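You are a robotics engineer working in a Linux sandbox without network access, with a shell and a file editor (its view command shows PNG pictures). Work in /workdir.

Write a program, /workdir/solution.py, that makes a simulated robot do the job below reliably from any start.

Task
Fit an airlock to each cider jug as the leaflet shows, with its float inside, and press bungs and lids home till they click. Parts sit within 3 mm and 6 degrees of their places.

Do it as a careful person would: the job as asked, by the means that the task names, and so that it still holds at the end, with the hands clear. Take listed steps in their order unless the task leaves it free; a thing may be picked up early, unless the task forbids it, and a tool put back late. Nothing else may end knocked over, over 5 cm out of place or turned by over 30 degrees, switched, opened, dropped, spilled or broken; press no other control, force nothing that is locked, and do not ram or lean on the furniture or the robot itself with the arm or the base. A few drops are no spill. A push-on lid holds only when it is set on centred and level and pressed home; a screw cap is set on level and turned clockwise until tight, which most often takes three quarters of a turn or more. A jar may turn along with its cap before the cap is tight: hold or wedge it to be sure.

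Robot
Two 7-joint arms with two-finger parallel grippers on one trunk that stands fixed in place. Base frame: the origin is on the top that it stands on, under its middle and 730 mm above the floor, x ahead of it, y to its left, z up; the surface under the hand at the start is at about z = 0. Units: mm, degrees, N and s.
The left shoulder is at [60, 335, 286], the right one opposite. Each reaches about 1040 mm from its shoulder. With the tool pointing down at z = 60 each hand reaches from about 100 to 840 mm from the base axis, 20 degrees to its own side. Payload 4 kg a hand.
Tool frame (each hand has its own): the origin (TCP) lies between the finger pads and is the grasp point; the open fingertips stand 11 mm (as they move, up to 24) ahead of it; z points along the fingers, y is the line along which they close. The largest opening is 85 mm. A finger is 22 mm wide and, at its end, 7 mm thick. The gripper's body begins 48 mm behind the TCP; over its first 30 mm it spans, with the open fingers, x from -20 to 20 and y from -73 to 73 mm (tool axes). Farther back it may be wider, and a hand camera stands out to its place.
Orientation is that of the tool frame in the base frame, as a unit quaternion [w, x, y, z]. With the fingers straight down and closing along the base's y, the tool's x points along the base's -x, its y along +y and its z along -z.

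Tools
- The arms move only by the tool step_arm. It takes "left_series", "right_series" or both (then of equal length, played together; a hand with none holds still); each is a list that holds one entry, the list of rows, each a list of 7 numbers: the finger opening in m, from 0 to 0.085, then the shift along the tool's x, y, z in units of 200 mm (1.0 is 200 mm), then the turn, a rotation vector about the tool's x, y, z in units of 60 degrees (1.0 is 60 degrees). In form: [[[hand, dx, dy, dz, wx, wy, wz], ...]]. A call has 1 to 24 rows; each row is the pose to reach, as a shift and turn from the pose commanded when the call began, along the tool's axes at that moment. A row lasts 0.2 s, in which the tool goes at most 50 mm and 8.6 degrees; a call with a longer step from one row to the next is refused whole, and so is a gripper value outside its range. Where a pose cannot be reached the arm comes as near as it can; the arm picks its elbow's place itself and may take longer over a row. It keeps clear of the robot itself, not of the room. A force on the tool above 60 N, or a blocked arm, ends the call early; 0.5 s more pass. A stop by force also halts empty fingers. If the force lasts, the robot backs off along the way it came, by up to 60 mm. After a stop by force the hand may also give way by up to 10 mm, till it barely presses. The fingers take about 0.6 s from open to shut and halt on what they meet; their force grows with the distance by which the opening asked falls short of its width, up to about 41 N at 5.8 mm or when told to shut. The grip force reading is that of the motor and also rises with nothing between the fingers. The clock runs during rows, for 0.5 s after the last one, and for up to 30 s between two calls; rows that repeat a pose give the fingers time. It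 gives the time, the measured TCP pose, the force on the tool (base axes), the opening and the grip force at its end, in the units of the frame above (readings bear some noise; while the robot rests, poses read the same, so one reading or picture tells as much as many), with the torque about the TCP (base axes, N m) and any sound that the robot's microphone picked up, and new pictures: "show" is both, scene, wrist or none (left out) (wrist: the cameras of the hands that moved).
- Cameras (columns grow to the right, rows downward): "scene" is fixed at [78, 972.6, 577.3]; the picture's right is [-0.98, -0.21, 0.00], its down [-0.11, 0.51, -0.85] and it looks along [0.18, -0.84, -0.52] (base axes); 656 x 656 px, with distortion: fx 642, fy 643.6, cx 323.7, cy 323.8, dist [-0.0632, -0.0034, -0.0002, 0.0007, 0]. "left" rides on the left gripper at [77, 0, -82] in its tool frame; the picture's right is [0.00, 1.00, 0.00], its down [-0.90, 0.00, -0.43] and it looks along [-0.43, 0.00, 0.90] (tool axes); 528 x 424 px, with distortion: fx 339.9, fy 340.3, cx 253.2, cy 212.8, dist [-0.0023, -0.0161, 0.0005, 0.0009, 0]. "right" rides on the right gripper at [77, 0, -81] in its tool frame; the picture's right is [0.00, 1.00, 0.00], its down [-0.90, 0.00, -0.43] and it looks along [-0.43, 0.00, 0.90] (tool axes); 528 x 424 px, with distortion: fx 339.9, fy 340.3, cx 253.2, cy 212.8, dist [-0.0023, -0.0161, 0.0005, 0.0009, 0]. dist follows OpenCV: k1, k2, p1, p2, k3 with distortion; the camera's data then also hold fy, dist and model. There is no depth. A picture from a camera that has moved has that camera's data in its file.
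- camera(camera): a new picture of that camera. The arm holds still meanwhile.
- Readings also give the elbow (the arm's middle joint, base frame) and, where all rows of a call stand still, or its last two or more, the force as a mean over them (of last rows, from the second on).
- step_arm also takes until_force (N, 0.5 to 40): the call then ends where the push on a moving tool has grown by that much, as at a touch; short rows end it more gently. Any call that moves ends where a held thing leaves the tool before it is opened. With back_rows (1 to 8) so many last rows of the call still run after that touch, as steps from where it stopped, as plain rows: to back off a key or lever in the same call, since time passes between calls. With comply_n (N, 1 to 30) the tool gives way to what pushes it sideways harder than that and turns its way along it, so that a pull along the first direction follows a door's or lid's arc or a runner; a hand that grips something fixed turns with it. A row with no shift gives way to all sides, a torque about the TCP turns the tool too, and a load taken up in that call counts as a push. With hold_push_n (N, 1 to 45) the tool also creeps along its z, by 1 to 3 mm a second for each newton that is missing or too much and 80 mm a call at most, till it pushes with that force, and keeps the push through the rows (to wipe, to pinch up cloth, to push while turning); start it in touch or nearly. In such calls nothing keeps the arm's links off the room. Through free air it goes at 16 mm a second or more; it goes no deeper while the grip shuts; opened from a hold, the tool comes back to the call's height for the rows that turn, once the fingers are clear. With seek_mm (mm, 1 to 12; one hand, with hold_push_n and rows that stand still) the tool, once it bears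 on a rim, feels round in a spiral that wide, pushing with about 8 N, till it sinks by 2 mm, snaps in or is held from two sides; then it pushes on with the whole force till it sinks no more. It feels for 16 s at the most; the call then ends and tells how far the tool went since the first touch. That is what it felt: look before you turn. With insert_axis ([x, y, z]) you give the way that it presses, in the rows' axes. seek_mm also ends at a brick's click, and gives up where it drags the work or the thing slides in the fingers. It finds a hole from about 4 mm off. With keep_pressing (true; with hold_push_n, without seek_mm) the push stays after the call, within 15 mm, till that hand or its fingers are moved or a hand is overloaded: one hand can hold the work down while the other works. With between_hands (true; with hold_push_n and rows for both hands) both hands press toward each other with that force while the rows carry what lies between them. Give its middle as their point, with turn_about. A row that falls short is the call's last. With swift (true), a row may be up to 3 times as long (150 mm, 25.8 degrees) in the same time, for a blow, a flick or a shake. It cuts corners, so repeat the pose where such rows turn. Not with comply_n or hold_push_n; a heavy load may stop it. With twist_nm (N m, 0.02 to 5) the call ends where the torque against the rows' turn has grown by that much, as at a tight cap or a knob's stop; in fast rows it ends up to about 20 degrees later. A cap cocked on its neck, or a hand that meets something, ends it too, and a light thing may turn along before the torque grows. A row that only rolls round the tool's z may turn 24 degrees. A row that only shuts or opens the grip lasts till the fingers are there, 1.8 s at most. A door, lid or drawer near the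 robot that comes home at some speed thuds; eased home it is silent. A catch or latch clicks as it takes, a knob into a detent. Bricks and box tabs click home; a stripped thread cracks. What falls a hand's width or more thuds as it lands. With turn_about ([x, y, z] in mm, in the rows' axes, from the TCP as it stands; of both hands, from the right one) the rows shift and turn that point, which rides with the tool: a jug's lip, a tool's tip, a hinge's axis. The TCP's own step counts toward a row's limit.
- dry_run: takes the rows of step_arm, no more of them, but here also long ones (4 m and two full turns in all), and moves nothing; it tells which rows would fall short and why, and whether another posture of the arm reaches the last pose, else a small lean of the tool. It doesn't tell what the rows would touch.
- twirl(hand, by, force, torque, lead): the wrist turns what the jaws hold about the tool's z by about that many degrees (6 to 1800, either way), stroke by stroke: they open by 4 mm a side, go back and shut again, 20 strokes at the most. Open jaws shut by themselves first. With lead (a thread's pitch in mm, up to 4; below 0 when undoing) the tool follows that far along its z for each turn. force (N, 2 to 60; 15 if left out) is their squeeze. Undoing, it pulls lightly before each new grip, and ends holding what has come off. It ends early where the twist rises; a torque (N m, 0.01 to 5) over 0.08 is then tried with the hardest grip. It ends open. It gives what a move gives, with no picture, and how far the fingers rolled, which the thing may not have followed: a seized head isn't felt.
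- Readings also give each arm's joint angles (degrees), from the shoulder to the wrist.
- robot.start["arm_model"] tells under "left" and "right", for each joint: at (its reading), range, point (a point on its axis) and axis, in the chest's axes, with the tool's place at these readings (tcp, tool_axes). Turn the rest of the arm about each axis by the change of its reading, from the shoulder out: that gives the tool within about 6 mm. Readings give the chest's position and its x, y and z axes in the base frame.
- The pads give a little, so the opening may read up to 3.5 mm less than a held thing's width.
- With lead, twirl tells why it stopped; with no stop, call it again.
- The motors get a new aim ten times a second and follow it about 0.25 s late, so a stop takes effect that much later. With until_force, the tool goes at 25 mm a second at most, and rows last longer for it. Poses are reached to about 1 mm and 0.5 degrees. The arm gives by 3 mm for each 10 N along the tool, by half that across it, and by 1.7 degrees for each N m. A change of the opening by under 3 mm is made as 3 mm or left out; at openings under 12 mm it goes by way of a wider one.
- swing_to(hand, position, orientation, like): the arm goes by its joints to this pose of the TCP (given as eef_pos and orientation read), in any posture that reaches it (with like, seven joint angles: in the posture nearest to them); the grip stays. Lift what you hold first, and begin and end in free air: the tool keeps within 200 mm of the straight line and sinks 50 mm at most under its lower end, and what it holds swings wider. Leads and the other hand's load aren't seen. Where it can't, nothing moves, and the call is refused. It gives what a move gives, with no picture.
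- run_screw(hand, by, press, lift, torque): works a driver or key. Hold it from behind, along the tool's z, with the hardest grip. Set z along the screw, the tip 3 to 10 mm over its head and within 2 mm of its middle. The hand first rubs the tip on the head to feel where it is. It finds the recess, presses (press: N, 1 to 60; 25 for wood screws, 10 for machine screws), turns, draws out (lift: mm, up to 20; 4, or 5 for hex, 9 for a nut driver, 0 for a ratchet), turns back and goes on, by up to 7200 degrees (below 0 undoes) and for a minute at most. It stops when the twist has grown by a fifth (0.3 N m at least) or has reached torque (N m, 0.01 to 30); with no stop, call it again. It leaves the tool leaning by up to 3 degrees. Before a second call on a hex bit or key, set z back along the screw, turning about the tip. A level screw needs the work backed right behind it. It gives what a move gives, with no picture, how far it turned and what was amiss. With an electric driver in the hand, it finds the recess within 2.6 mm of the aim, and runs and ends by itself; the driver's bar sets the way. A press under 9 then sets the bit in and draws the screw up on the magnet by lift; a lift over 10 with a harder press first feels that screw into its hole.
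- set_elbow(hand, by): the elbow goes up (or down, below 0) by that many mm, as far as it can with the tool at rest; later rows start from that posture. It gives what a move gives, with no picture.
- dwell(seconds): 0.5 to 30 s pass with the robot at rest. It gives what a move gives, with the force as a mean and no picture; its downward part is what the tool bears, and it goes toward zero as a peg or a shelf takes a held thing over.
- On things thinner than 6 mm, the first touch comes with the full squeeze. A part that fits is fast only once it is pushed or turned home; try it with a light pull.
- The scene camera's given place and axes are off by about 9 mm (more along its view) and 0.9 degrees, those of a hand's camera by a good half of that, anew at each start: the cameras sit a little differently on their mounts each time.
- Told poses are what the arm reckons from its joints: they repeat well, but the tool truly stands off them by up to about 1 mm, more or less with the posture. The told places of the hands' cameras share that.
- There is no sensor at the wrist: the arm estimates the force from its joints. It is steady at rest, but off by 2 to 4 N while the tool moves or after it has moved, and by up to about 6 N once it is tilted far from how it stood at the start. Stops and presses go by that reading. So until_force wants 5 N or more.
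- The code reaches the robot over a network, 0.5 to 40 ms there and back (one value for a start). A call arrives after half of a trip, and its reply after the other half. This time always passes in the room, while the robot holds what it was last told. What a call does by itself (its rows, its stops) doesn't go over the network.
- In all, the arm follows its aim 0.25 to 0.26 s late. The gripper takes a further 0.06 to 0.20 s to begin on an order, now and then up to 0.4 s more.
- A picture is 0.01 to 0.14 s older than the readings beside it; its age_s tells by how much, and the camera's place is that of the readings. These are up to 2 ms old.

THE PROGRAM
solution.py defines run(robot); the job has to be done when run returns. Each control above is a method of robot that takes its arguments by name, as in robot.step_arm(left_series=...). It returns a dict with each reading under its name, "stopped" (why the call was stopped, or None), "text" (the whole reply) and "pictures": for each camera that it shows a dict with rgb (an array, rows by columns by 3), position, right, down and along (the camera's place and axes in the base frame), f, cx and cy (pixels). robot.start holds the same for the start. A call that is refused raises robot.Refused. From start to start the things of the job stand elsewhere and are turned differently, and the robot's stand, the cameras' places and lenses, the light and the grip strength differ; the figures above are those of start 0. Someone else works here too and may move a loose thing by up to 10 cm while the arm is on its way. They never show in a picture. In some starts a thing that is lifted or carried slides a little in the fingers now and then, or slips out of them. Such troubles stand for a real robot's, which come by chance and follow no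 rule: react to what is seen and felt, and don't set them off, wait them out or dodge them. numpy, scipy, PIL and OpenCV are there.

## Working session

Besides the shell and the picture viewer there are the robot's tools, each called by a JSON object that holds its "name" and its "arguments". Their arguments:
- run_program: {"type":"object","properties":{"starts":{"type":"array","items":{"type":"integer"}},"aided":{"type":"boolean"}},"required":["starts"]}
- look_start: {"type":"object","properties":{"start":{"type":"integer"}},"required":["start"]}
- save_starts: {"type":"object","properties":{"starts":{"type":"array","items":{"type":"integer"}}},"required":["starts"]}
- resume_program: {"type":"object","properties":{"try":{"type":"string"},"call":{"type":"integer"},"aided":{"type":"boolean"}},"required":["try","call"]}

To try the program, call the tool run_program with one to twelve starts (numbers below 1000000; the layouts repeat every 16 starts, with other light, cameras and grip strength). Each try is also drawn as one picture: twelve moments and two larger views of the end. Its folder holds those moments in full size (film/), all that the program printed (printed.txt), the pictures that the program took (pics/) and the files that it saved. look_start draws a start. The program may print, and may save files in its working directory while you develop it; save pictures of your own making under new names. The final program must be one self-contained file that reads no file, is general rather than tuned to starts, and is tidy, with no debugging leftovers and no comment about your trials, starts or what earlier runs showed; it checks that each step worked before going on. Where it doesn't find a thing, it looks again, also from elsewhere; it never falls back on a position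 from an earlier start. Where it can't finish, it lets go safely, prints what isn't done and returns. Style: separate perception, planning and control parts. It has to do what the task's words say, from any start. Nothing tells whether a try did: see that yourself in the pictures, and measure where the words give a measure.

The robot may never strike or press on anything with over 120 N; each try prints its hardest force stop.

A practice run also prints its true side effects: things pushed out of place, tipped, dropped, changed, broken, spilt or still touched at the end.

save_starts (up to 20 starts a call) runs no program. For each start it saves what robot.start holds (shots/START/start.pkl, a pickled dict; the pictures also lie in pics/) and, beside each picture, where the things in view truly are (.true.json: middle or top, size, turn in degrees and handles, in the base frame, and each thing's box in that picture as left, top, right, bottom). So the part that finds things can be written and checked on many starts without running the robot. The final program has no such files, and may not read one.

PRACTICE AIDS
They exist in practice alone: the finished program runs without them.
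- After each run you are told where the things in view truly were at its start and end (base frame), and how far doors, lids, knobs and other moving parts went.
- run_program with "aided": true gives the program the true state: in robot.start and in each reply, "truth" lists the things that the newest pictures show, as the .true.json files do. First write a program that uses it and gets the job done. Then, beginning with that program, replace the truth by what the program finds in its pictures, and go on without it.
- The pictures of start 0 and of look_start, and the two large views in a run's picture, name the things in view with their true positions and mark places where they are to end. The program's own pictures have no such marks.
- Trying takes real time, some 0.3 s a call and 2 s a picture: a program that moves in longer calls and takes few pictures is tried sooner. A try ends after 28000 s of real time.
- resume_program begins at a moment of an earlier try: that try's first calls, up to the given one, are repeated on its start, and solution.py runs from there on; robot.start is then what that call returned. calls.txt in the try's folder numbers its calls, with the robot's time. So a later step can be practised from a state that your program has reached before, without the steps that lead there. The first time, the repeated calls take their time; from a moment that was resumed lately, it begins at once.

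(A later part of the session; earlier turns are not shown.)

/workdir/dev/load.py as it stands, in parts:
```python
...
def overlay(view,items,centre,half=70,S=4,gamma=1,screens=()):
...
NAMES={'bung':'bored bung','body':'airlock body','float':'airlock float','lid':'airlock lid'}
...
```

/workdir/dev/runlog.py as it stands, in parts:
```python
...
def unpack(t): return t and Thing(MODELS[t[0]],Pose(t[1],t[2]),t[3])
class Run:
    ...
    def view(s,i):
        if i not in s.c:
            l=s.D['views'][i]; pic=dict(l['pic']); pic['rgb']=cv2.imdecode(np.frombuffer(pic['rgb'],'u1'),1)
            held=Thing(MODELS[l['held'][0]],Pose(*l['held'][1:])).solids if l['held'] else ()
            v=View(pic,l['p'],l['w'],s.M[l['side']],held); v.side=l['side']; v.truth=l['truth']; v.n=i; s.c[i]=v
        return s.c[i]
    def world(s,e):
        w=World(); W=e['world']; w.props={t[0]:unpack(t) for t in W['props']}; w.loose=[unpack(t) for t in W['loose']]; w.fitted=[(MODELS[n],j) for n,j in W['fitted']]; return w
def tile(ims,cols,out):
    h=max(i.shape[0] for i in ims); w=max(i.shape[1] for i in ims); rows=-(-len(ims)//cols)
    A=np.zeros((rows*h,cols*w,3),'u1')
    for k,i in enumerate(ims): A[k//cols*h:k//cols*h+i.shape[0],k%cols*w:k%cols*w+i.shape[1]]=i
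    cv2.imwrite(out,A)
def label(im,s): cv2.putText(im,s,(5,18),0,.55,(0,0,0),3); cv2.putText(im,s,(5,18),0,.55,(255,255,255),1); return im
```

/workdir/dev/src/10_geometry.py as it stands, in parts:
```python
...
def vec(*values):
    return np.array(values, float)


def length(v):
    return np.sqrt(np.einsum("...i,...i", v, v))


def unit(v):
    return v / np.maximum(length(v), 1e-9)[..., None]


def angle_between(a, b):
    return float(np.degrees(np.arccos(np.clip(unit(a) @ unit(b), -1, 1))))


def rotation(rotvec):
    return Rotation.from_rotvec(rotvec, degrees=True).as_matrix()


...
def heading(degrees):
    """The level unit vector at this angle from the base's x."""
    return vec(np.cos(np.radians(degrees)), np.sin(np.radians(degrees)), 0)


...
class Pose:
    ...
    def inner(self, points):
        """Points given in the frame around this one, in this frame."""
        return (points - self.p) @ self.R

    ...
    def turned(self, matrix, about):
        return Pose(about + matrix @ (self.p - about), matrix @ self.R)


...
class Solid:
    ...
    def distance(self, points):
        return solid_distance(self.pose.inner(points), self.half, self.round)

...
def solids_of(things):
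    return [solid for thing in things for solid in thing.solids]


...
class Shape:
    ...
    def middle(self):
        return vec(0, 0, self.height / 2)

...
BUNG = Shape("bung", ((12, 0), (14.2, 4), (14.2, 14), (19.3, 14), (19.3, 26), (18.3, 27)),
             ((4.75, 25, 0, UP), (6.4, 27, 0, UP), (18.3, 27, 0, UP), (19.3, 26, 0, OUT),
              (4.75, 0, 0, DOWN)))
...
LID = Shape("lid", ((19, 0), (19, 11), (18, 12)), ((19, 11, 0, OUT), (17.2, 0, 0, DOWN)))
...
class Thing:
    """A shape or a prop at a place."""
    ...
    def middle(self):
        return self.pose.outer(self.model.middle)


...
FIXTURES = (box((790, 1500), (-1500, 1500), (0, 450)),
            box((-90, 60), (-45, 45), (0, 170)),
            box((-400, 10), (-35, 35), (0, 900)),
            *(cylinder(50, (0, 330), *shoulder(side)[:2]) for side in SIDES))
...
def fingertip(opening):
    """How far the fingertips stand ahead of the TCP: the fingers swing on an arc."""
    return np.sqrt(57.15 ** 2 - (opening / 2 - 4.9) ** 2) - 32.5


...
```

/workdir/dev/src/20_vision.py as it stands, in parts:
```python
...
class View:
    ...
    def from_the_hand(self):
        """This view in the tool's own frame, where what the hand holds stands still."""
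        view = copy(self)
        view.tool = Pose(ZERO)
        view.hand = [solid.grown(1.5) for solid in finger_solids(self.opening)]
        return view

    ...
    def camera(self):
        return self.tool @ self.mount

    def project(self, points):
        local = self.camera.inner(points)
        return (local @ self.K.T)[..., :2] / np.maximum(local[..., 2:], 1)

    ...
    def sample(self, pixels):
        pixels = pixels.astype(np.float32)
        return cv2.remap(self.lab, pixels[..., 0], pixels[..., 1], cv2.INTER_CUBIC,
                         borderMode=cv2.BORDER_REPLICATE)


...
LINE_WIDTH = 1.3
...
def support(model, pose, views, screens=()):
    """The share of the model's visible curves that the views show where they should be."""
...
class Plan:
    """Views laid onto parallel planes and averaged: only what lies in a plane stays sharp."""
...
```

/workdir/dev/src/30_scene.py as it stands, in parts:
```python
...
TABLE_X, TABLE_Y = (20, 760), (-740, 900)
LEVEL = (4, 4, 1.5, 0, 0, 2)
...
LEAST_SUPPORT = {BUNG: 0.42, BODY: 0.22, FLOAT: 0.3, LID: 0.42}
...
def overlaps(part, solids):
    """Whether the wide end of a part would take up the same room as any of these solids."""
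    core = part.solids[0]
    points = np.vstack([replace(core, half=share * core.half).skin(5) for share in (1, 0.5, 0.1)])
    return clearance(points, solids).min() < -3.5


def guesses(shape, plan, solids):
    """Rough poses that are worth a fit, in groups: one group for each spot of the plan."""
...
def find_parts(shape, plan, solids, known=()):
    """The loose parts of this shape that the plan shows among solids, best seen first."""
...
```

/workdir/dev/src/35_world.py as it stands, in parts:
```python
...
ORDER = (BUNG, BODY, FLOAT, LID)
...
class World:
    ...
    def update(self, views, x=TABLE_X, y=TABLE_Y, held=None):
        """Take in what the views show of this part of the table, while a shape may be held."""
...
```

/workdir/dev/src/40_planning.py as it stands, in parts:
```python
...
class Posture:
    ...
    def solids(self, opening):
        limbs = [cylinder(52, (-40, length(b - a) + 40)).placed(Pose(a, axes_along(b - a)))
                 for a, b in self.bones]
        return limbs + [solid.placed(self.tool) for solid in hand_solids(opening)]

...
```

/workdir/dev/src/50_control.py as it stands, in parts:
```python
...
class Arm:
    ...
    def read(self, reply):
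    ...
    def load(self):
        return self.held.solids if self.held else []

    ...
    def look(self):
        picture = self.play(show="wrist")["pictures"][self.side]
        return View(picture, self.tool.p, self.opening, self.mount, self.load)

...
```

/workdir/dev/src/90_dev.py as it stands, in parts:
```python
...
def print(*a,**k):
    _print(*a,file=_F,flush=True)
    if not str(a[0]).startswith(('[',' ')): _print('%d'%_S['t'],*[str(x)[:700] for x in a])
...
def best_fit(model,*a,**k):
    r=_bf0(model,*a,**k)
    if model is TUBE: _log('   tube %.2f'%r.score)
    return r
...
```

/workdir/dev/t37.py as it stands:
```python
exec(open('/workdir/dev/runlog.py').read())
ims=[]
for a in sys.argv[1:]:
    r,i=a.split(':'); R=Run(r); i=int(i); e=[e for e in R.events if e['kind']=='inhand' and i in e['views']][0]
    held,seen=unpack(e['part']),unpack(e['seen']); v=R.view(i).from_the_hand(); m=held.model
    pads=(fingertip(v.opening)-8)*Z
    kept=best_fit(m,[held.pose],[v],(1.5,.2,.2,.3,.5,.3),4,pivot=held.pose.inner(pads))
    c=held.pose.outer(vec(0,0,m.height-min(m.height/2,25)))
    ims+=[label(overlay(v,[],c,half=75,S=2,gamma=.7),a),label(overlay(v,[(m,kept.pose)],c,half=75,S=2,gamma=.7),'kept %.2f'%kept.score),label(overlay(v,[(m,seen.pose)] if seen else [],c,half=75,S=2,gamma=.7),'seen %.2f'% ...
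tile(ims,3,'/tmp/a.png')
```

View /tmp/a.png

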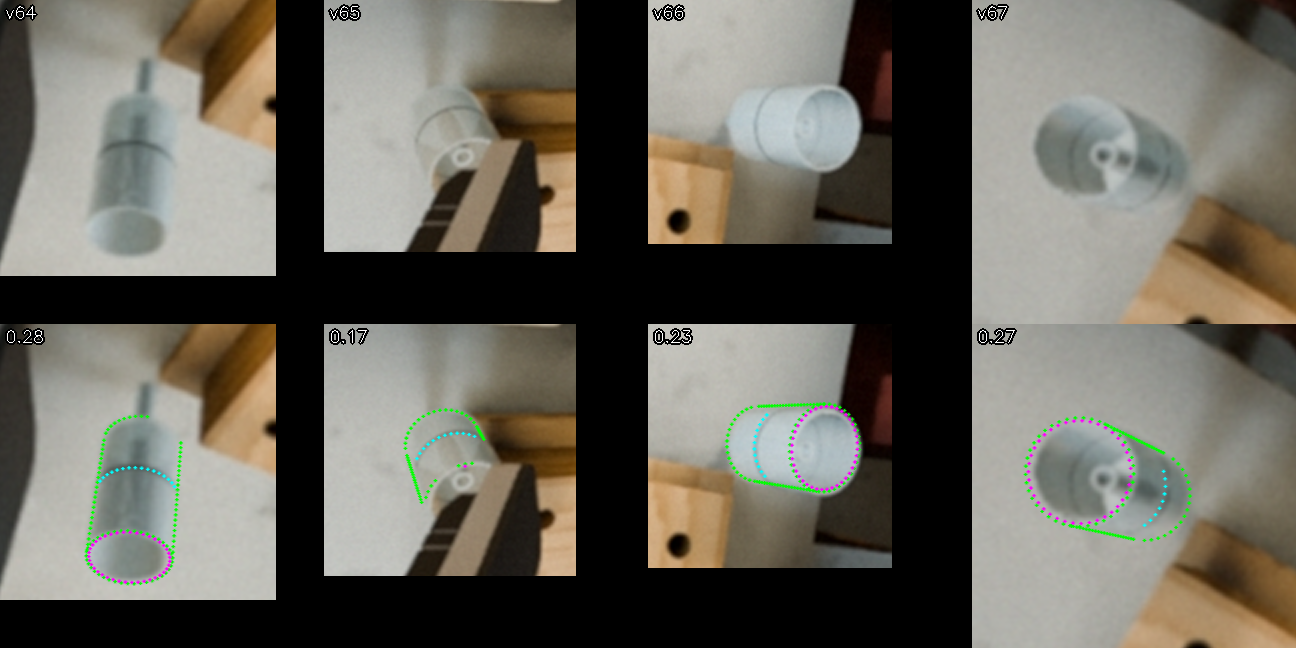

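```bash
cd /workdir && export OMP_NUM_THREADS=1 OPENBLAS_NUM_THREADS=1; grep -v "update props\|^      " runs/014_start55/log.txt | sed -n 28,100p | cut -c1-200; python dev/t37.py 014_start55:51 014_start55:60 014_start55:65
```

```text
[410.1 #171 v35]    refit  bung [241.8   2.5 153.4] t0.3 s0.53 err [-0.2 -0.5  0.4] tilt 0 moved [ 0.2 -0.8  1.9] col 0.87
[416.2 #175 v35]    stopped stopped in row 7 (right hand): the force on the tool [241.4   3.5 189.9] f [-0.5  0.3  3.3] w 0.0 27.1
[421.8 #180 v35]    heard snap f [-3.4 -3.3 24.6]
[423.9 #181 v35]    pressed right True top [241.6   3.2 189.4]
[423.9 #181 v35] LOOK AROUND [330.5  94.7  16.5] True
[436.4 #191 v39] LOOK AROUND [415.  115.7  16.5] True
[458.8 #201 v43] ERRAND body [302.8 202.3  58. ] t0 right jug 0 cost 0.14 lean 0 tilt 0 open+18 [ 65.  48.   0.  72.  -0.  60. 115.]
[481.9 #205 v44]    refit  body [303.1 202.7  57.7] t0.0 s0.66 err [ 0.1 -0.3 -0.3] tilt 0 moved [ 0.4  0.4 -0.3] col 0.93
[490.6 #210 v45]    inhand s0.54 d [-0.4 -0.   0.2] turn 0.2 tilt 0.3 err [ 0.6  0.1 -0.2] tilt 0 w 32.5 17.8
[498.2 #215 v47]    inhand s0.49 d [-0.1  0.   0.2] turn 0.1 tilt 0.2 err [ 1.3  0.2 -1. ] tilt 0 w 32.5 17.8
[498.2 #215 v47]    refit  bung [242.5 -96.9 152.3] t0.2 s0.53 err [0.5 0.1 0.3] tilt 0 moved [ 0.3 -0.1  0.8] col 0.89
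[498.2 #215 v47]    seat [242.4 -96.9 133.8] vs nominal [ 0.2 -0.1  0.8]
[509.1 #220 v47]    lowered: foot [ 0.5 -0.  -1.2] f [-0.8  1.7  5.1] [ 46.   5.  -6. 119.   0.  56. 144.]
[518.2 #226 v49]    refit  body [242.4 -97.5 177.8] t0.4 s0.67 err [ 0.4  0.5 -0.2] tilt 0 moved [ 0.2 -0.7 -0.2] col 0.96
[518.2 #226 v49] ERRAND body [414.8 116.   16.5] t90 left jug 100 cost 3.41 lean 75 tilt 26 open+8 [ 51.  44.   0. 109.  39.  43. -18.]
[550.3 #235 v50]    refit  body [415.1 117.7  16.5] t90.2 s0.53 err [0.1 1.7 0.5] tilt 90 moved [ 0.2  1.7 -0. ] col 0.93
[558.8 #240 v51]    inhand FAIL
[558.8 #240 v51] SET_DOWN
[575.6 #247 v51]    stopped stopped in row 4 (left hand): the force on the tool  [300.5 449.5  37.8] f [0.4 2.5 0.4] w 32.5 17.8
Setback: the body lay askew in the hand.
[580.8 #252 v51] LOOK AROUND [316.3 449.5 102.9] False
[598.8 #263 v55] LOOK AROUND [295.1 453.9  16.5] True
[632.6 #274 v59] ERRAND body [295.3 454.1  16.5] t89 left jug 100 cost 1.73 lean 82 tilt 10 open+18 [-29.  34.   0. 126.  -5.  30.  35.]
[658.6 #278 v60]    refit FAIL body [294.2 454.   16.5] t90.7 s0.24 err [-1.8  0.  -0.5] tilt 90 moved [-1.1 -0.1 -0. ] col 0.93
Setback: the body isn't where it was.
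[660.2 #280 v60] LOOK AROUND [295.3 454.1  16.5] False
[680.2 #291 v64] ERRAND body [295.3 454.1  16.5] t89 left jug 100 cost 1.87 lean 75 tilt 14 open+18 [-21.  36.   0. 125.  10.  34.  13.]
[702.0 #295 v65]    refit FAIL body [294.  454.5  16.5] t91.2 s0.25 err [-2.   0.5 -0.5] tilt 90 moved [-1.4  0.4 -0. ] col 0.93
Setback: the body isn't where it was.
[703.5 #297 v65] LOOK AROUND [295.3 454.1  16.5] False
[722.6 #308 v69] ERRAND body [295.3 454.1  16.5] t89 left jug 100 cost 2.11 lean 75 tilt 16 open+18 [-14.  35.   0. 128.  21.  31.  -5.]
[750.2 #312 v70]    refit  body [294.1 454.3  16.5] t91.1 s0.27 err [-1.9  0.3 -0.5] tilt 90 moved [-1.2  0.2 -0. ] col 0.93
[759.1 #317 v71]    inhand FAIL
[759.1 #317 v71] SET_DOWN
[769.7 #321 v71]    stopped stopped in row 4 (left hand): the force on the tool  [299.6 450.6  32.9] f [1.5 1.9 0.8] w 32.5 17.4
Setback: the body lay askew in the hand.
[774.9 #326 v71] LOOK AROUND [315.1 450.   97.6] False
[792.1 #336 v75] LOOK AROUND [293.1 451.2  16.5] True
[823.6 #346 v79] ERRAND body [293.5 451.2  16.5] t90 left jug 100 cost 1.79 lean 82 tilt 10 open+18 [-29.  34.   0. 127.  -5.  30.  34.]
[851.8 #350 v80]    refit  body [292.5 451.   16.5] t90.8 s0.25 err [-1.5 -0.  -0.5] tilt 90 moved [-0.9 -0.2 -0. ] col 0.93
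[860.9 #355 v81]    inhand FAIL
[860.9 #355 v81] SET_DOWN
[871.1 #359 v81]    stopped stopped in row 5 (left hand): the force on the tool  [300.9 450.1  33. ] f [-0.5  0.9  1. ] w 32.9 17.9
Setback: the body lay askew in the hand.
[876.5 #364 v81] LOOK AROUND [309.4 450.5  99.3] False
[895.3 #375 v85] LOOK AROUND [283.9 445.4  16.5] True
[922.4 #384 v89] ERRAND body [283.9 445.6  16.5] t89 left jug 100 cost 1.43 lean 75 tilt 16 open+18 [-26.  37.   0. 123.  -0.  37.  27.]
[951.1 #388 v90]    refit FAIL body [282.4 445.6  16.4] t91.3 s0.23 err [-1.6  0.6  0.4] tilt 90 moved [-1.5  0.1 -0.1] col 0.93
Setback: the body isn't where it was.
[952.7 #390 v90] LOOK AROUND [283.9 445.6  16.5] False
[974.2 #402 v94] ERRAND body [283.9 445.6  16.5] t89 left jug 100 cost 1.50 lean 75 tilt 16 open+18 [-26.  37.   0. 123.  -0.  37.  27.]
[1001.5 #405 v95]    refit FAIL body [282.6 445.4  16.4] t91.1 s0.22 err [-1.4  0.4  0.4] tilt 90 moved [-1.3 -0.2 -0.1] col 0.93
Setback: the body isn't where it was.
[1003.1 #407 v95] LOOK AROUND [283.9 445.6  16.5] False
[1024.5 #419 v99] ERRAND body [283.9 445.6  16.5] t89 left jug 100 cost 1.50 lean 75 tilt 16 open+18 [-26.  37.   0. 123.  -0.  37.  27.]
[1050.9 #422 v100]    refit FAIL body [282.7 445.6  16.4] t91.0 s0.23 err [-1.3  0.6  0.4] tilt 90 moved [-1.2  0.1 -0.1] col 0.93
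Setback: the body isn't where it was.
[1052.4 #424 v100] LOOK AROUND [283.9 445.6  16.5] False
[1074.0 #436 v104] ERRAND body [283.9 445.6  16.5] t89 left jug 100 cost 1.50 lean 75 tilt 16 open+18 [-26.  37.   0. 123.  -0.  37.  27.]
[1099.1 #439 v105]    refit FAIL body [282.6 445.6  16.4] t91.3 s0.22 err [-1.4  0.6  0.4] tilt 90 moved [-1.3  0.  -0.1] col 0.93
Setback: the body isn't where it was.
[1100.7 #441 v105] LOOK AROUND [283.9 445.6  16.5] False
[1122.1 #453 v109] ERRAND body [283.9 445.6  16.5] t89 left jug 100 cost 1.50 lean 75 tilt 16 open+18 [-26.  37.   0. 123.  -0.  37.  27.]
[1147.4 #456 v110]    refit FAIL body [282.6 445.9  16.4] t91.2 s0.23 err [-1.4  0.9  0.4] tilt 90 moved [-1.3  0.3 -0.1] col 0.93
Setback: the body isn't where it was.
[1149.0 #458 v110] LOOK AROUND [283.9 445.6  16.5] False
[1170.5 #470 v114] ERRAND body [283.9 445.6  16.5] t89 left jug 100 cost 1.50 lean 75 tilt 16 open+18 [-26.  37.   0. 123.  -0.  37.  27.]
[1196.1 #473 v115]    refit FAIL body [282.5 445.5  16.4] t91.2 s0.23 err [-1.5  0.5  0.4] tilt 90 moved [-1.5 -0.  -0.1] col 0.93
Setback: the body isn't where it was.
Not done: 2 x body, 3 x float, 3 x lid.
VERDICT BAD !!bo:101/0/t0 !!fl:88/-173/t0 !!li:310/-206/t27 !!fl:175/-173/t0 !!li:211/-206/t27 !!bo:99/0/t0 !!fl:271/-173/t0 !!li:113/-206/t27
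   bu:0/0/t0 !!bo:101/0/t0 !!fl:88/-173/t0 !!li:310/-206/t27 bu:0/0/t0 bo:1/0/t0 !!fl:175/-173/t0 !!li:211/-206/t27 bu:1/0/t0 !!bo:99/0/t0 !!fl:271/-173/t0 !!li:113/-206/t27
[1199.8 #475 v115] END cpu 322Traceback (most recent call last):
  File "/workdir/dev/t37.py", line 4, in <module>
    r,i=a.split(':'); R=Run(r); i=int(i); e=[e for e in R.events if e['kind']=='inhand' and i in e['views']][0]
                                            ~~~~~~~~~~~~~~~~~~~~~~~~~~~~~~~~~~~~~~~~~~~~~~~~~~~~~~~~~~~~~~~~^^^
IndexError: list index out of range
```

View /tmp/a.png

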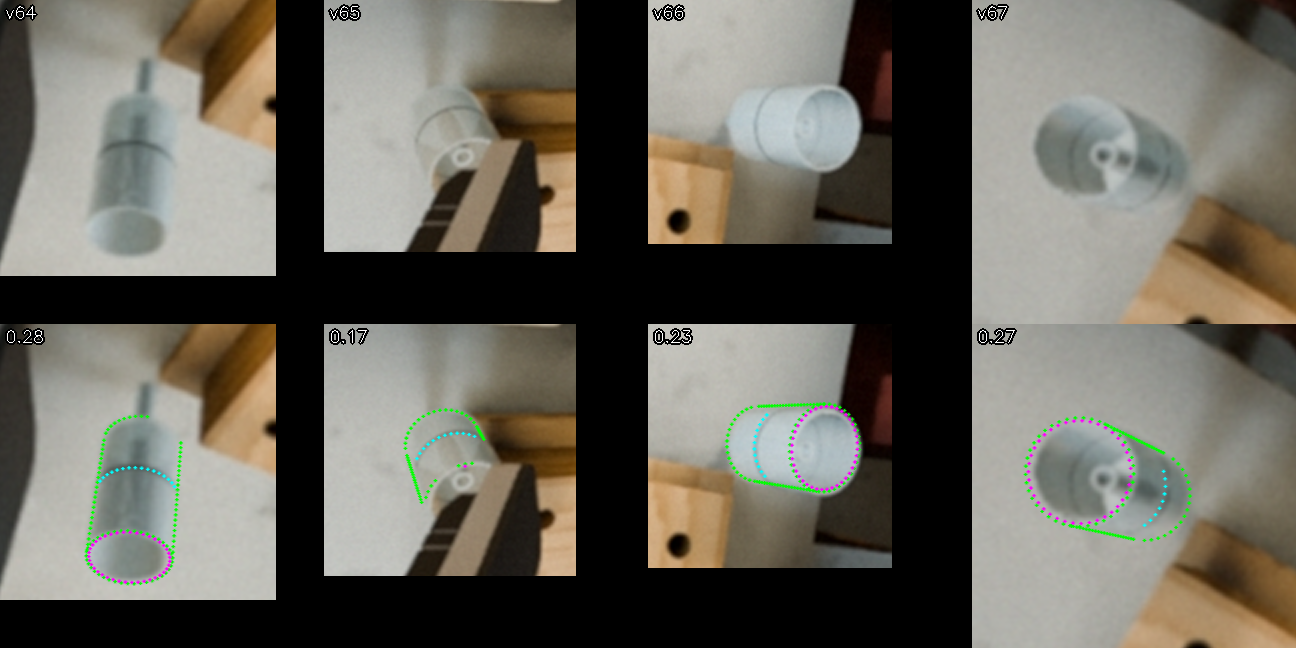

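```bash
cd /workdir && export OMP_NUM_THREADS=1 OPENBLAS_NUM_THREADS=1; cat > dev/t41.py <<'E'
exec(open('/workdir/dev/runlog.py').read())
ims=[]
for a in sys.argv[1:]:
    r,i=a.split(':'); R=Run(r); i=int(i); e=[e for e in R.events if e['kind'] in('inhand','refit') and i in e['views']][0]
    part,seen=unpack(e['part']),unpack(e['seen']); v=R.view(i); m=part.model
    if e['kind']=='inhand': v=v.from_the_hand()
    t=seen or part; c=t.middle; half=int(55*340/length(c-v.camera.p)); half=min(half,170); S=2
    ims+=[label(overlay(v,[],c,half=half,S=S),a),label(overlay(v,[(m,t.pose)],c,half=half,S=S),'%s %.2f'%(e['kind'],support(m,t.pose,[v])))]
tile(ims[::2]+ims[1::2],len(ims)//2,'/tmp/a.png')
E
python dev/t41.py 014_start55:51 014_start55:60 014_start55:71
```

```text
(no output)
```

View /tmp/a.png

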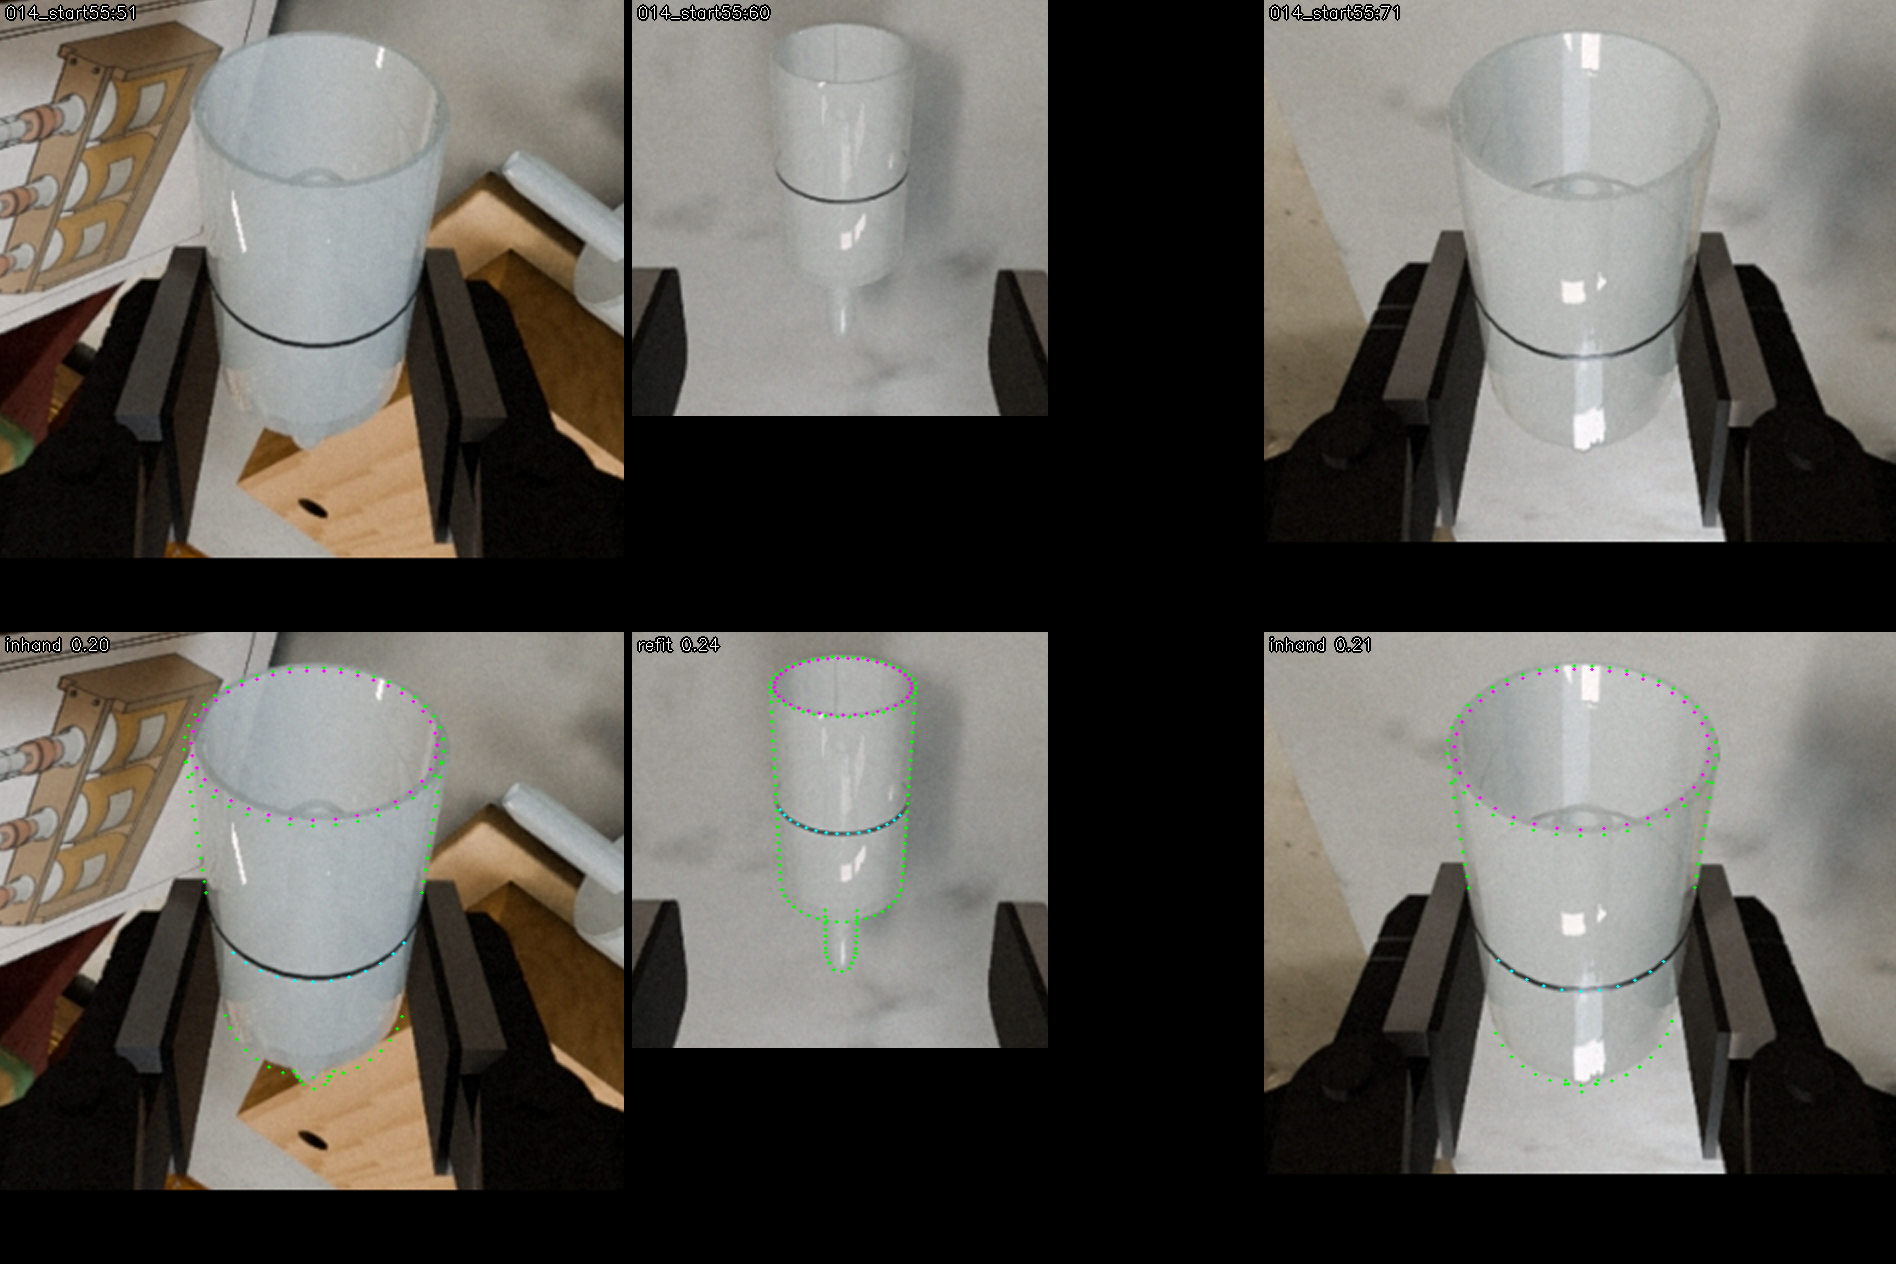

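```bash
cd /workdir && export OMP_NUM_THREADS=1 OPENBLAS_NUM_THREADS=1; cat dev/t17.py; cat dev/t36.py; ls runs | tail -30; du -sh runs
```

```text
exec(open('/workdir/dev/load.py').read())
for f in [SETS[int(a)] for a in sys.argv[1:]] or SETS:
    V,T=loadset(f); V=[v for v in V if v.tag=='survey']; t0=time.time()
    props=find_props(Plan(V,TABLE_X,TABLE_Y)); lf=props['leaflet']; tl=tpose(T,'airlock leaflet')
    print(f[-12:-8],len(props))
    P=Plan(V,TABLE_X,TABLE_Y); known=list(props.values())
    for sh in (BUNG,BODY,FLOAT,LID):
        t0=time.time(); parts=find_parts(sh,P,solids_of(known)); known+=parts[:3]; TT=[t for t in T if t['name']==NAMES[sh.name]]; s=''
        for p in parts[:6]:
            t=min(TT,key=lambda t:length(p.middle-t['centre'])); d=length(p.middle-t['centre'])
            s+=' | %.2f '%p.score+('e%.1f '%closed_top(p,V,solids_of(props.values())) if sh is FLOAT else '')+('OK %.1f t%d/%d'%(d,angle_between(p.pose.z,Z),t['tilt']) if d<5 else 'xx %s t%d'%(p.middle.round().astype(int),angle_between(p.pose.z,Z)))
        print('  %-5s %.0fs'%(sh.name,time.time()-t0),s)
    pickle.dump([(t.model.name,t.pose.p,t.pose.R,t.score) for t in known],open(f.replace('log.pkl','things.pkl'),'wb'))
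# score statistics of updates / refits / in-hand fits against truth
exec(open('/workdir/dev/runlog.py').read())
import collections
S=collections.defaultdict(list)
for d in sorted(glob.glob('/workdir/runs/%s_*'%sys.argv[1])):
    R=Run(d.split('/')[-1]); E=R.events
    for k,e in enumerate(E[:-1]):
        T=[t for i in e['views'] for t in R.D['views'][i]['truth']]
        def err(t,p): return min([length(p-vec(*x['centre'])) for x in T if x['name']==NAMES[t.model.name]],default=99)
        if e['kind']=='update':
            old={tuple(t[1]) for t in e['world']['loose']}
            for t in R.world(E[k+1]).loose:
                if tuple(t.pose.p) in old: continue
                x=err(t,t.middle); S['survey' if k==0 else 'update',t.model.name,'true' if x<4 else 'FALSE'].append(t.score)
                if x>=4 and k==0: print(d[-2:],'survey false',t.model.name,t.middle,round(t.score,2),round(x))
        elif e['kind']=='refit' and e['ok']: S['refit%d'%len(e['views']),e['seen'][0],''].append(e['seen'][3])
        elif e['kind']=='inhand' and e['seen']:
            S['inhand',e['seen'][0],''].append(e['seen'][3]); a,b=unpack(e['part']),unpack(e['seen'])
            if length(a.middle-b.middle)>1.8 or angle_between(a.pose.z,b.pose.z)>2: print(d[-2:],'slid',e['views'],b.model.name,b.middle-a.middle,round(angle_between(a.pose.z,b.pose.z),1))
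for k in sorted(S): v=np.sort(S[k]); print(k,len(v),v[:5],'med %.2f max %.2f'%(np.median(v),v[-1]))
008_start30
008_start31
009_start10
010_start26
011_start26
012_start26
013_start32
013_start33
013_start34
013_start35
013_start36
013_start37
013_start38
013_start39
013_start41
013_start44
013_start45
013_start46
014_start48
014_start49
014_start51
014_start52
014_start55
014_start56
014_start57
014_start59
014_start60
014_start61
014_start62
014_start63
2.5G	runs
```

```bash
cd /workdir && export OMP_NUM_THREADS=1 OPENBLAS_NUM_THREADS=1; cat > dev/t42.py <<'E'
exec(open('/workdir/dev/runlog.py').read())
import collections
CFG={}
def trace(view, points, tangents, look, reach):
    pixels = view.project(points)
    along = unit(view.project(points + 0.5 * tangents) - pixels)
    normals = along[:, ::-1] * vec(-1, 1)
    scale = view.K[0, 0] / np.median(length(points - view.camera.p))
    flank = int(np.clip(round(2 * (0.5 * LINE_WIDTH * scale + 1.2)), 3, 7))
    count = int(np.ceil(5 * reach)) + flank + 1
    offsets = 0.5 * np.arange(-count, count + 1)
    across = pixels[:, None] + normals[:, None] * offsets[:, None]
    ss=CFG['ss'](scale)
    profile = sum(view.sample(across + s * along[:, None]) for s in ss) / len(ss)
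    def shifted(by):
        return profile[:, flank + by:profile.shape[1] - flank + by]
    step = length((shifted(2) - shifted(-2))*CFG['w']) / (2 * CFG['ec'](scale))
    def ridge_(sg):
        rises = [sg * (shifted(0) - shifted(by))[..., 0] for by in (flank, -flank)]
        return np.maximum(0.7 * np.minimum(*rises) + 0.15 * sum(rises), 0) / CFG['lc']
    ridge=np.where(look[:,None]>0,np.maximum(ridge_(1),ridge_(-1)*CFG['either']),ridge_(-1))
    response = np.where(look[:, None] == 0, step, ridge)
    before, at, after = response[:, :-2], response[:, 1:-1], response[:, 2:]
    place = offsets[flank + 1:-flank - 1] + 0.25 * (after - before) / np.maximum(2 * at - before - after, 1e-6)
    clear = np.where((at >= before) & (at > after), at ** 2 / (at ** 2 + 1), 0)
    merit = clear * at ** 0.25 * np.exp(-0.5 * (np.clip(place, -99, 99) / reach) ** 2)
    best = np.arange(len(points)), merit.argmax(axis=1)
    return normals, np.where(clear[best] > 0, place[best], 0), clear[best]
base=dict(ss=lambda s:(-1.5,0,1.5),ec=lambda s:3.0,lc=1.5,either=0,w=vec(1,1,1))
five=lambda s:np.linspace(-1,1,5)*np.clip(1.2*s,1.5,4)
VAR={'v0':base,'either':dict(base,either=1),'e2':dict(base,either=1,ss=five,ec=lambda s:2.0),'e1.5':dict(base,either=1,ss=five,ec=lambda s:1.5),'e1':dict(base,either=1,ss=five,ec=lambda s:1.0,lc=1.0)}
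if __name__=='__main__':
  rng=np.random.default_rng(0); S=collections.defaultdict(list)
  for d in sorted(glob.glob('/workdir/runs/01[34]_*'))[int(sys.argv[1])::2]:
    R=Run(d.split('/')[-1]); n=0
    for e in R.events:
        if e['kind'] not in('refit','inhand') or e['part'][0] not in('body','float'): continue
        n+=1
        if n>26: break
        part=unpack(e['part']); m=part.model; V=[R.view(i) for i in e['views']]
        if e['kind']=='refit':
            T=[t for i in e['views'] for t in R.D['views'][i]['truth'] if t['name']==NAMES[m.name]]
            tr=min(T,key=lambda t:length(part.middle-t['centre']),default=None)
            if tr is None or length(part.middle-tr['centre'])>4 or part.middle[2]>150: continue
            sc=[s for s in R.world(e).solids() if s.distance(part.middle)>3 and s.distance(part.pose.p)>1]
            negs=[part.pose.shifted(r*heading(rng.uniform(0,360))) for r in (15,40)]
            for k,c in VAR.items():
                CFG.update(c); f=lambda p:best_fit(m,[p],V,e['slack'],6,pivot=m.middle,screens=sc)
                t=f(part.pose); S[m.name,'refit',k,'pos'].append(t.score); S[m.name,'refit',k,'err'].append(length((t.middle-tr['centre'])[:2]))
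                for p in negs:
                    u=f(p)
                    if length(u.middle-t.middle)>6: S[m.name,'refit',k,'neg'].append(u.score)
        else:
            V=[v.from_the_hand() for v in V]; held=unpack(e['seen']) or part
            pads=(fingertip(V[0].opening)-8)*Z; pv=held.pose.inner(pads)
            for k,c in VAR.items():
                CFG.update(c); f=lambda p:best_fit(m,[p],V,(1.5,.2,.2,.3,.5,.3),4,pivot=pv)
                t=f(held.pose); S[m.name,'inhand',k,'pos'].append(t.score)
                for p in (held.pose.shifted(vec(6,0,0)),held.pose.turned(rotation(15*Y),pads)):
                    u=f(p)
                    if length(u.middle-t.middle)>3 or angle_between(u.pose.z,t.pose.z)>5: S[m.name,'inhand',k,'neg'].append(u.score)
    R.c.clear()
  pickle.dump(dict(S),open('/tmp/s%s.pkl'%sys.argv[1],'wb'))
E
(time python dev/t42.py 0 & python dev/t42.py 1; wait) 2>&1 | tail -5; python - <<'E'
import pickle,numpy as np
np.set_printoptions(precision=2,suppress=True)
A,B=[pickle.load(open('/tmp/s%d.pkl'%i,'rb')) for i in (0,1)]
for k in sorted(A,key=lambda k:(k[0],k[1],k[3])):
    v=np.array(A[k]+B.get(k,[])); print(k,len(v),np.percentile(v,[0,3,10,50,90,97,100]))
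E
```

```text
real	1m32.984s
user	1m28.129s
sys	0m0.482s
('body', 'inhand', 'v0', 'neg') 300 [0.03 0.04 0.05 0.11 0.2  0.25 0.38]
('body', 'inhand', 'either', 'neg') 300 [0.03 0.04 0.05 0.12 0.21 0.25 0.33]
('body', 'inhand', 'e2', 'neg') 300 [0.03 0.05 0.06 0.14 0.23 0.28 0.34]
('body', 'inhand', 'e1.5', 'neg') 300 [0.04 0.06 0.07 0.15 0.26 0.3  0.36]
('body', 'inhand', 'e1', 'neg') 300 [0.06 0.08 0.1  0.18 0.29 0.33 0.38]
('body', 'inhand', 'v0', 'pos') 150 [0.22 0.31 0.39 0.49 0.63 0.65 0.67]
('body', 'inhand', 'either', 'pos') 150 [0.28 0.32 0.39 0.49 0.63 0.65 0.67]
('body', 'inhand', 'e2', 'pos') 150 [0.32 0.37 0.44 0.54 0.67 0.69 0.71]
('body', 'inhand', 'e1.5', 'pos') 150 [0.34 0.42 0.47 0.56 0.68 0.7  0.73]
('body', 'inhand', 'e1', 'pos') 150 [0.36 0.46 0.51 0.6  0.71 0.73 0.75]
('body', 'refit', 'v0', 'err') 70 [0.1  0.3  0.37 0.75 1.55 1.79 2.11]
('body', 'refit', 'either', 'err') 70 [0.1  0.3  0.38 0.67 1.3  1.63 2.01]
('body', 'refit', 'e2', 'err') 70 [0.12 0.3  0.38 0.66 1.3  1.6  2.02]
('body', 'refit', 'e1.5', 'err') 70 [0.12 0.3  0.38 0.65 1.25 1.59 2.01]
('body', 'refit', 'e1', 'err') 70 [0.12 0.23 0.35 0.66 1.26 1.59 1.99]
('body', 'refit', 'v0', 'neg') 140 [0.02 0.03 0.04 0.08 0.15 0.18 0.24]
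('body', 'refit', 'either', 'neg') 140 [0.02 0.03 0.04 0.09 0.15 0.19 0.24]
('body', 'refit', 'e2', 'neg') 140 [0.03 0.04 0.06 0.11 0.18 0.21 0.3 ]
('body', 'refit', 'e1.5', 'neg') 140 [0.04 0.06 0.07 0.13 0.19 0.23 0.34]
('body', 'refit', 'e1', 'neg') 140 [0.07 0.09 0.11 0.17 0.23 0.27 0.4 ]
('body', 'refit', 'v0', 'pos') 70 [0.22 0.23 0.25 0.61 0.72 0.73 0.79]
('body', 'refit', 'either', 'pos') 70 [0.25 0.26 0.28 0.61 0.72 0.73 0.79]
('body', 'refit', 'e2', 'pos') 70 [0.3  0.32 0.34 0.68 0.74 0.76 0.81]
('body', 'refit', 'e1.5', 'pos') 70 [0.35 0.37 0.38 0.71 0.75 0.78 0.82]
('body', 'refit', 'e1', 'pos') 70 [0.45 0.46 0.47 0.74 0.78 0.79 0.83]
('float', 'inhand', 'v0', 'neg') 164 [0.02 0.03 0.05 0.12 0.23 0.31 0.38]
('float', 'inhand', 'either', 'neg') 164 [0.02 0.03 0.05 0.12 0.23 0.31 0.38]
('float', 'inhand', 'e2', 'neg') 164 [0.02 0.04 0.06 0.14 0.25 0.33 0.41]
('float', 'inhand', 'e1.5', 'neg') 164 [0.03 0.05 0.07 0.16 0.26 0.32 0.42]
('float', 'inhand', 'e1', 'neg') 164 [0.05 0.07 0.1  0.2  0.29 0.33 0.44]
('float', 'inhand', 'v0', 'pos') 82 [0.24 0.34 0.4  0.54 0.64 0.68 0.72]
('float', 'inhand', 'either', 'pos') 82 [0.24 0.34 0.4  0.54 0.64 0.68 0.72]
('float', 'inhand', 'e2', 'pos') 82 [0.28 0.4  0.44 0.6  0.71 0.72 0.76]
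('float', 'inhand', 'e1.5', 'pos') 82 [0.31 0.41 0.48 0.63 0.73 0.75 0.79]
('float', 'inhand', 'e1', 'pos') 82 [0.36 0.43 0.54 0.66 0.76 0.78 0.81]
('float', 'refit', 'v0', 'err') 46 [0.07 0.23 0.39 0.83 1.32 1.51 1.73]
('float', 'refit', 'either', 'err') 46 [0.07 0.23 0.39 0.83 1.32 1.51 1.73]
('float', 'refit', 'e2', 'err') 46 [0.06 0.23 0.38 0.83 1.33 1.5  1.74]
('float', 'refit', 'e1.5', 'err') 46 [0.06 0.22 0.38 0.83 1.33 1.53 1.74]
('float', 'refit', 'e1', 'err') 46 [0.05 0.21 0.38 0.83 1.33 1.58 1.73]
('float', 'refit', 'v0', 'neg') 92 [0.01 0.01 0.01 0.06 0.12 0.19 0.25]
('float', 'refit', 'either', 'neg') 92 [0.01 0.01 0.01 0.06 0.12 0.19 0.25]
('float', 'refit', 'e2', 'neg') 92 [0.01 0.02 0.03 0.08 0.14 0.24 0.28]
('float', 'refit', 'e1.5', 'neg') 92 [0.02 0.03 0.05 0.1  0.18 0.27 0.31]
('float', 'refit', 'e1', 'neg') 92 [0.05 0.05 0.07 0.14 0.24 0.29 0.38]
('float', 'refit', 'v0', 'pos') 46 [0.42 0.45 0.51 0.58 0.67 0.7  0.71]
('float', 'refit', 'either', 'pos') 46 [0.42 0.45 0.51 0.58 0.67 0.7  0.71]
('float', 'refit', 'e2', 'pos') 46 [0.52 0.54 0.58 0.63 0.71 0.73 0.75]
('float', 'refit', 'e1.5', 'pos') 46 [0.57 0.59 0.61 0.65 0.72 0.75 0.76]
('float', 'refit', 'e1', 'pos') 46 [0.62 0.63 0.64 0.67 0.74 0.76 0.77]
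```

```bash
cd /workdir && export OMP_NUM_THREADS=1 OPENBLAS_NUM_THREADS=1; cat > dev/t43.py <<'E'
__name__='x'
exec(open('/workdir/dev/t42.py').read())
S=collections.defaultdict(list)
LEAST_SUPPORT.update({k:0.2 for k in LEAST_SUPPORT})
for d in sorted(glob.glob('/workdir/runs/01[34]_*'))[int(sys.argv[1])::2]:
    R=Run(d.split('/')[-1]); e=R.events[0]; V=[R.view(i) for i in e['views']]
    T={}
    for v in V:
        for t in v.truth: T[t['name'],tuple(np.round(np.array(t['centre'])/5))]=t
    T=list(T.values()); props=list(R.world(R.events[1]).props.values())
    P=Plan(V,TABLE_X,TABLE_Y); solids=solids_of(props)+list(FIXTURES)
    G={sh:guesses(sh,P,solids) for sh in ORDER}
    for k in ('v0','e1.5','e1'):
        CFG.update(VAR[k]); known=[]
        for p in props: S[p.model.name,k,'pos'].append(support(p.model,p.pose,V)); S[p.model.name,k,'neg'].append(best_fit(p.model,[p.pose.shifted(vec(20,25,0))],V,LEVEL,5).score)
        for sh in ORDER:
            guesses_=guesses; guesses=lambda s,p,so:[g for g in G[s] if s in(BUNG,LID) or not overlaps(Thing(s,g[0]),so)]
            parts=find_parts(sh,P,solids+solids_of(known)); guesses=guesses_; known+=parts[:3]
            TT=[t for t in T if t['name']==NAMES[sh.name]]; ok=[]
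            for p in parts:
                x=min(length(p.middle-t['centre']) for t in TT); S[sh.name,k,'pos' if x<4 else 'neg'].append(p.score); ok.append(x<4)
                if x<4: S[sh.name,k,'err'].append(x)
            if ok[:3]!=[True]*3: print(d[-2:],k,sh.name,[(p.middle.round().tolist(),round(p.score,2),o) for p,o in zip(parts,ok)][:5],flush=True)
    R.c.clear()
pickle.dump(dict(S),open('/tmp/s%s.pkl'%sys.argv[1],'wb'))
E
cat > dev/stats.py <<'E'
import pickle,numpy as np
np.set_printoptions(precision=2,suppress=True)
A,B=[pickle.load(open('/tmp/s%d.pkl'%i,'rb')) for i in (0,1)]
for k in sorted({*A,*B},key=lambda k:(k[0],k[-1],k[1:])):
    v=np.array(A.get(k,[])+B.get(k,[])); print(*k,len(v),np.percentile(v,[0,3,10,50,90,97,100]))
E
(time python dev/t43.py 0 & python dev/t43.py 1; wait) 2>&1 | tail -40; python dev/stats.py
```

```text
Still running in the background as job /tmp/bash_jobs.1000/2d8fc19f6efc (pid 5497).
```

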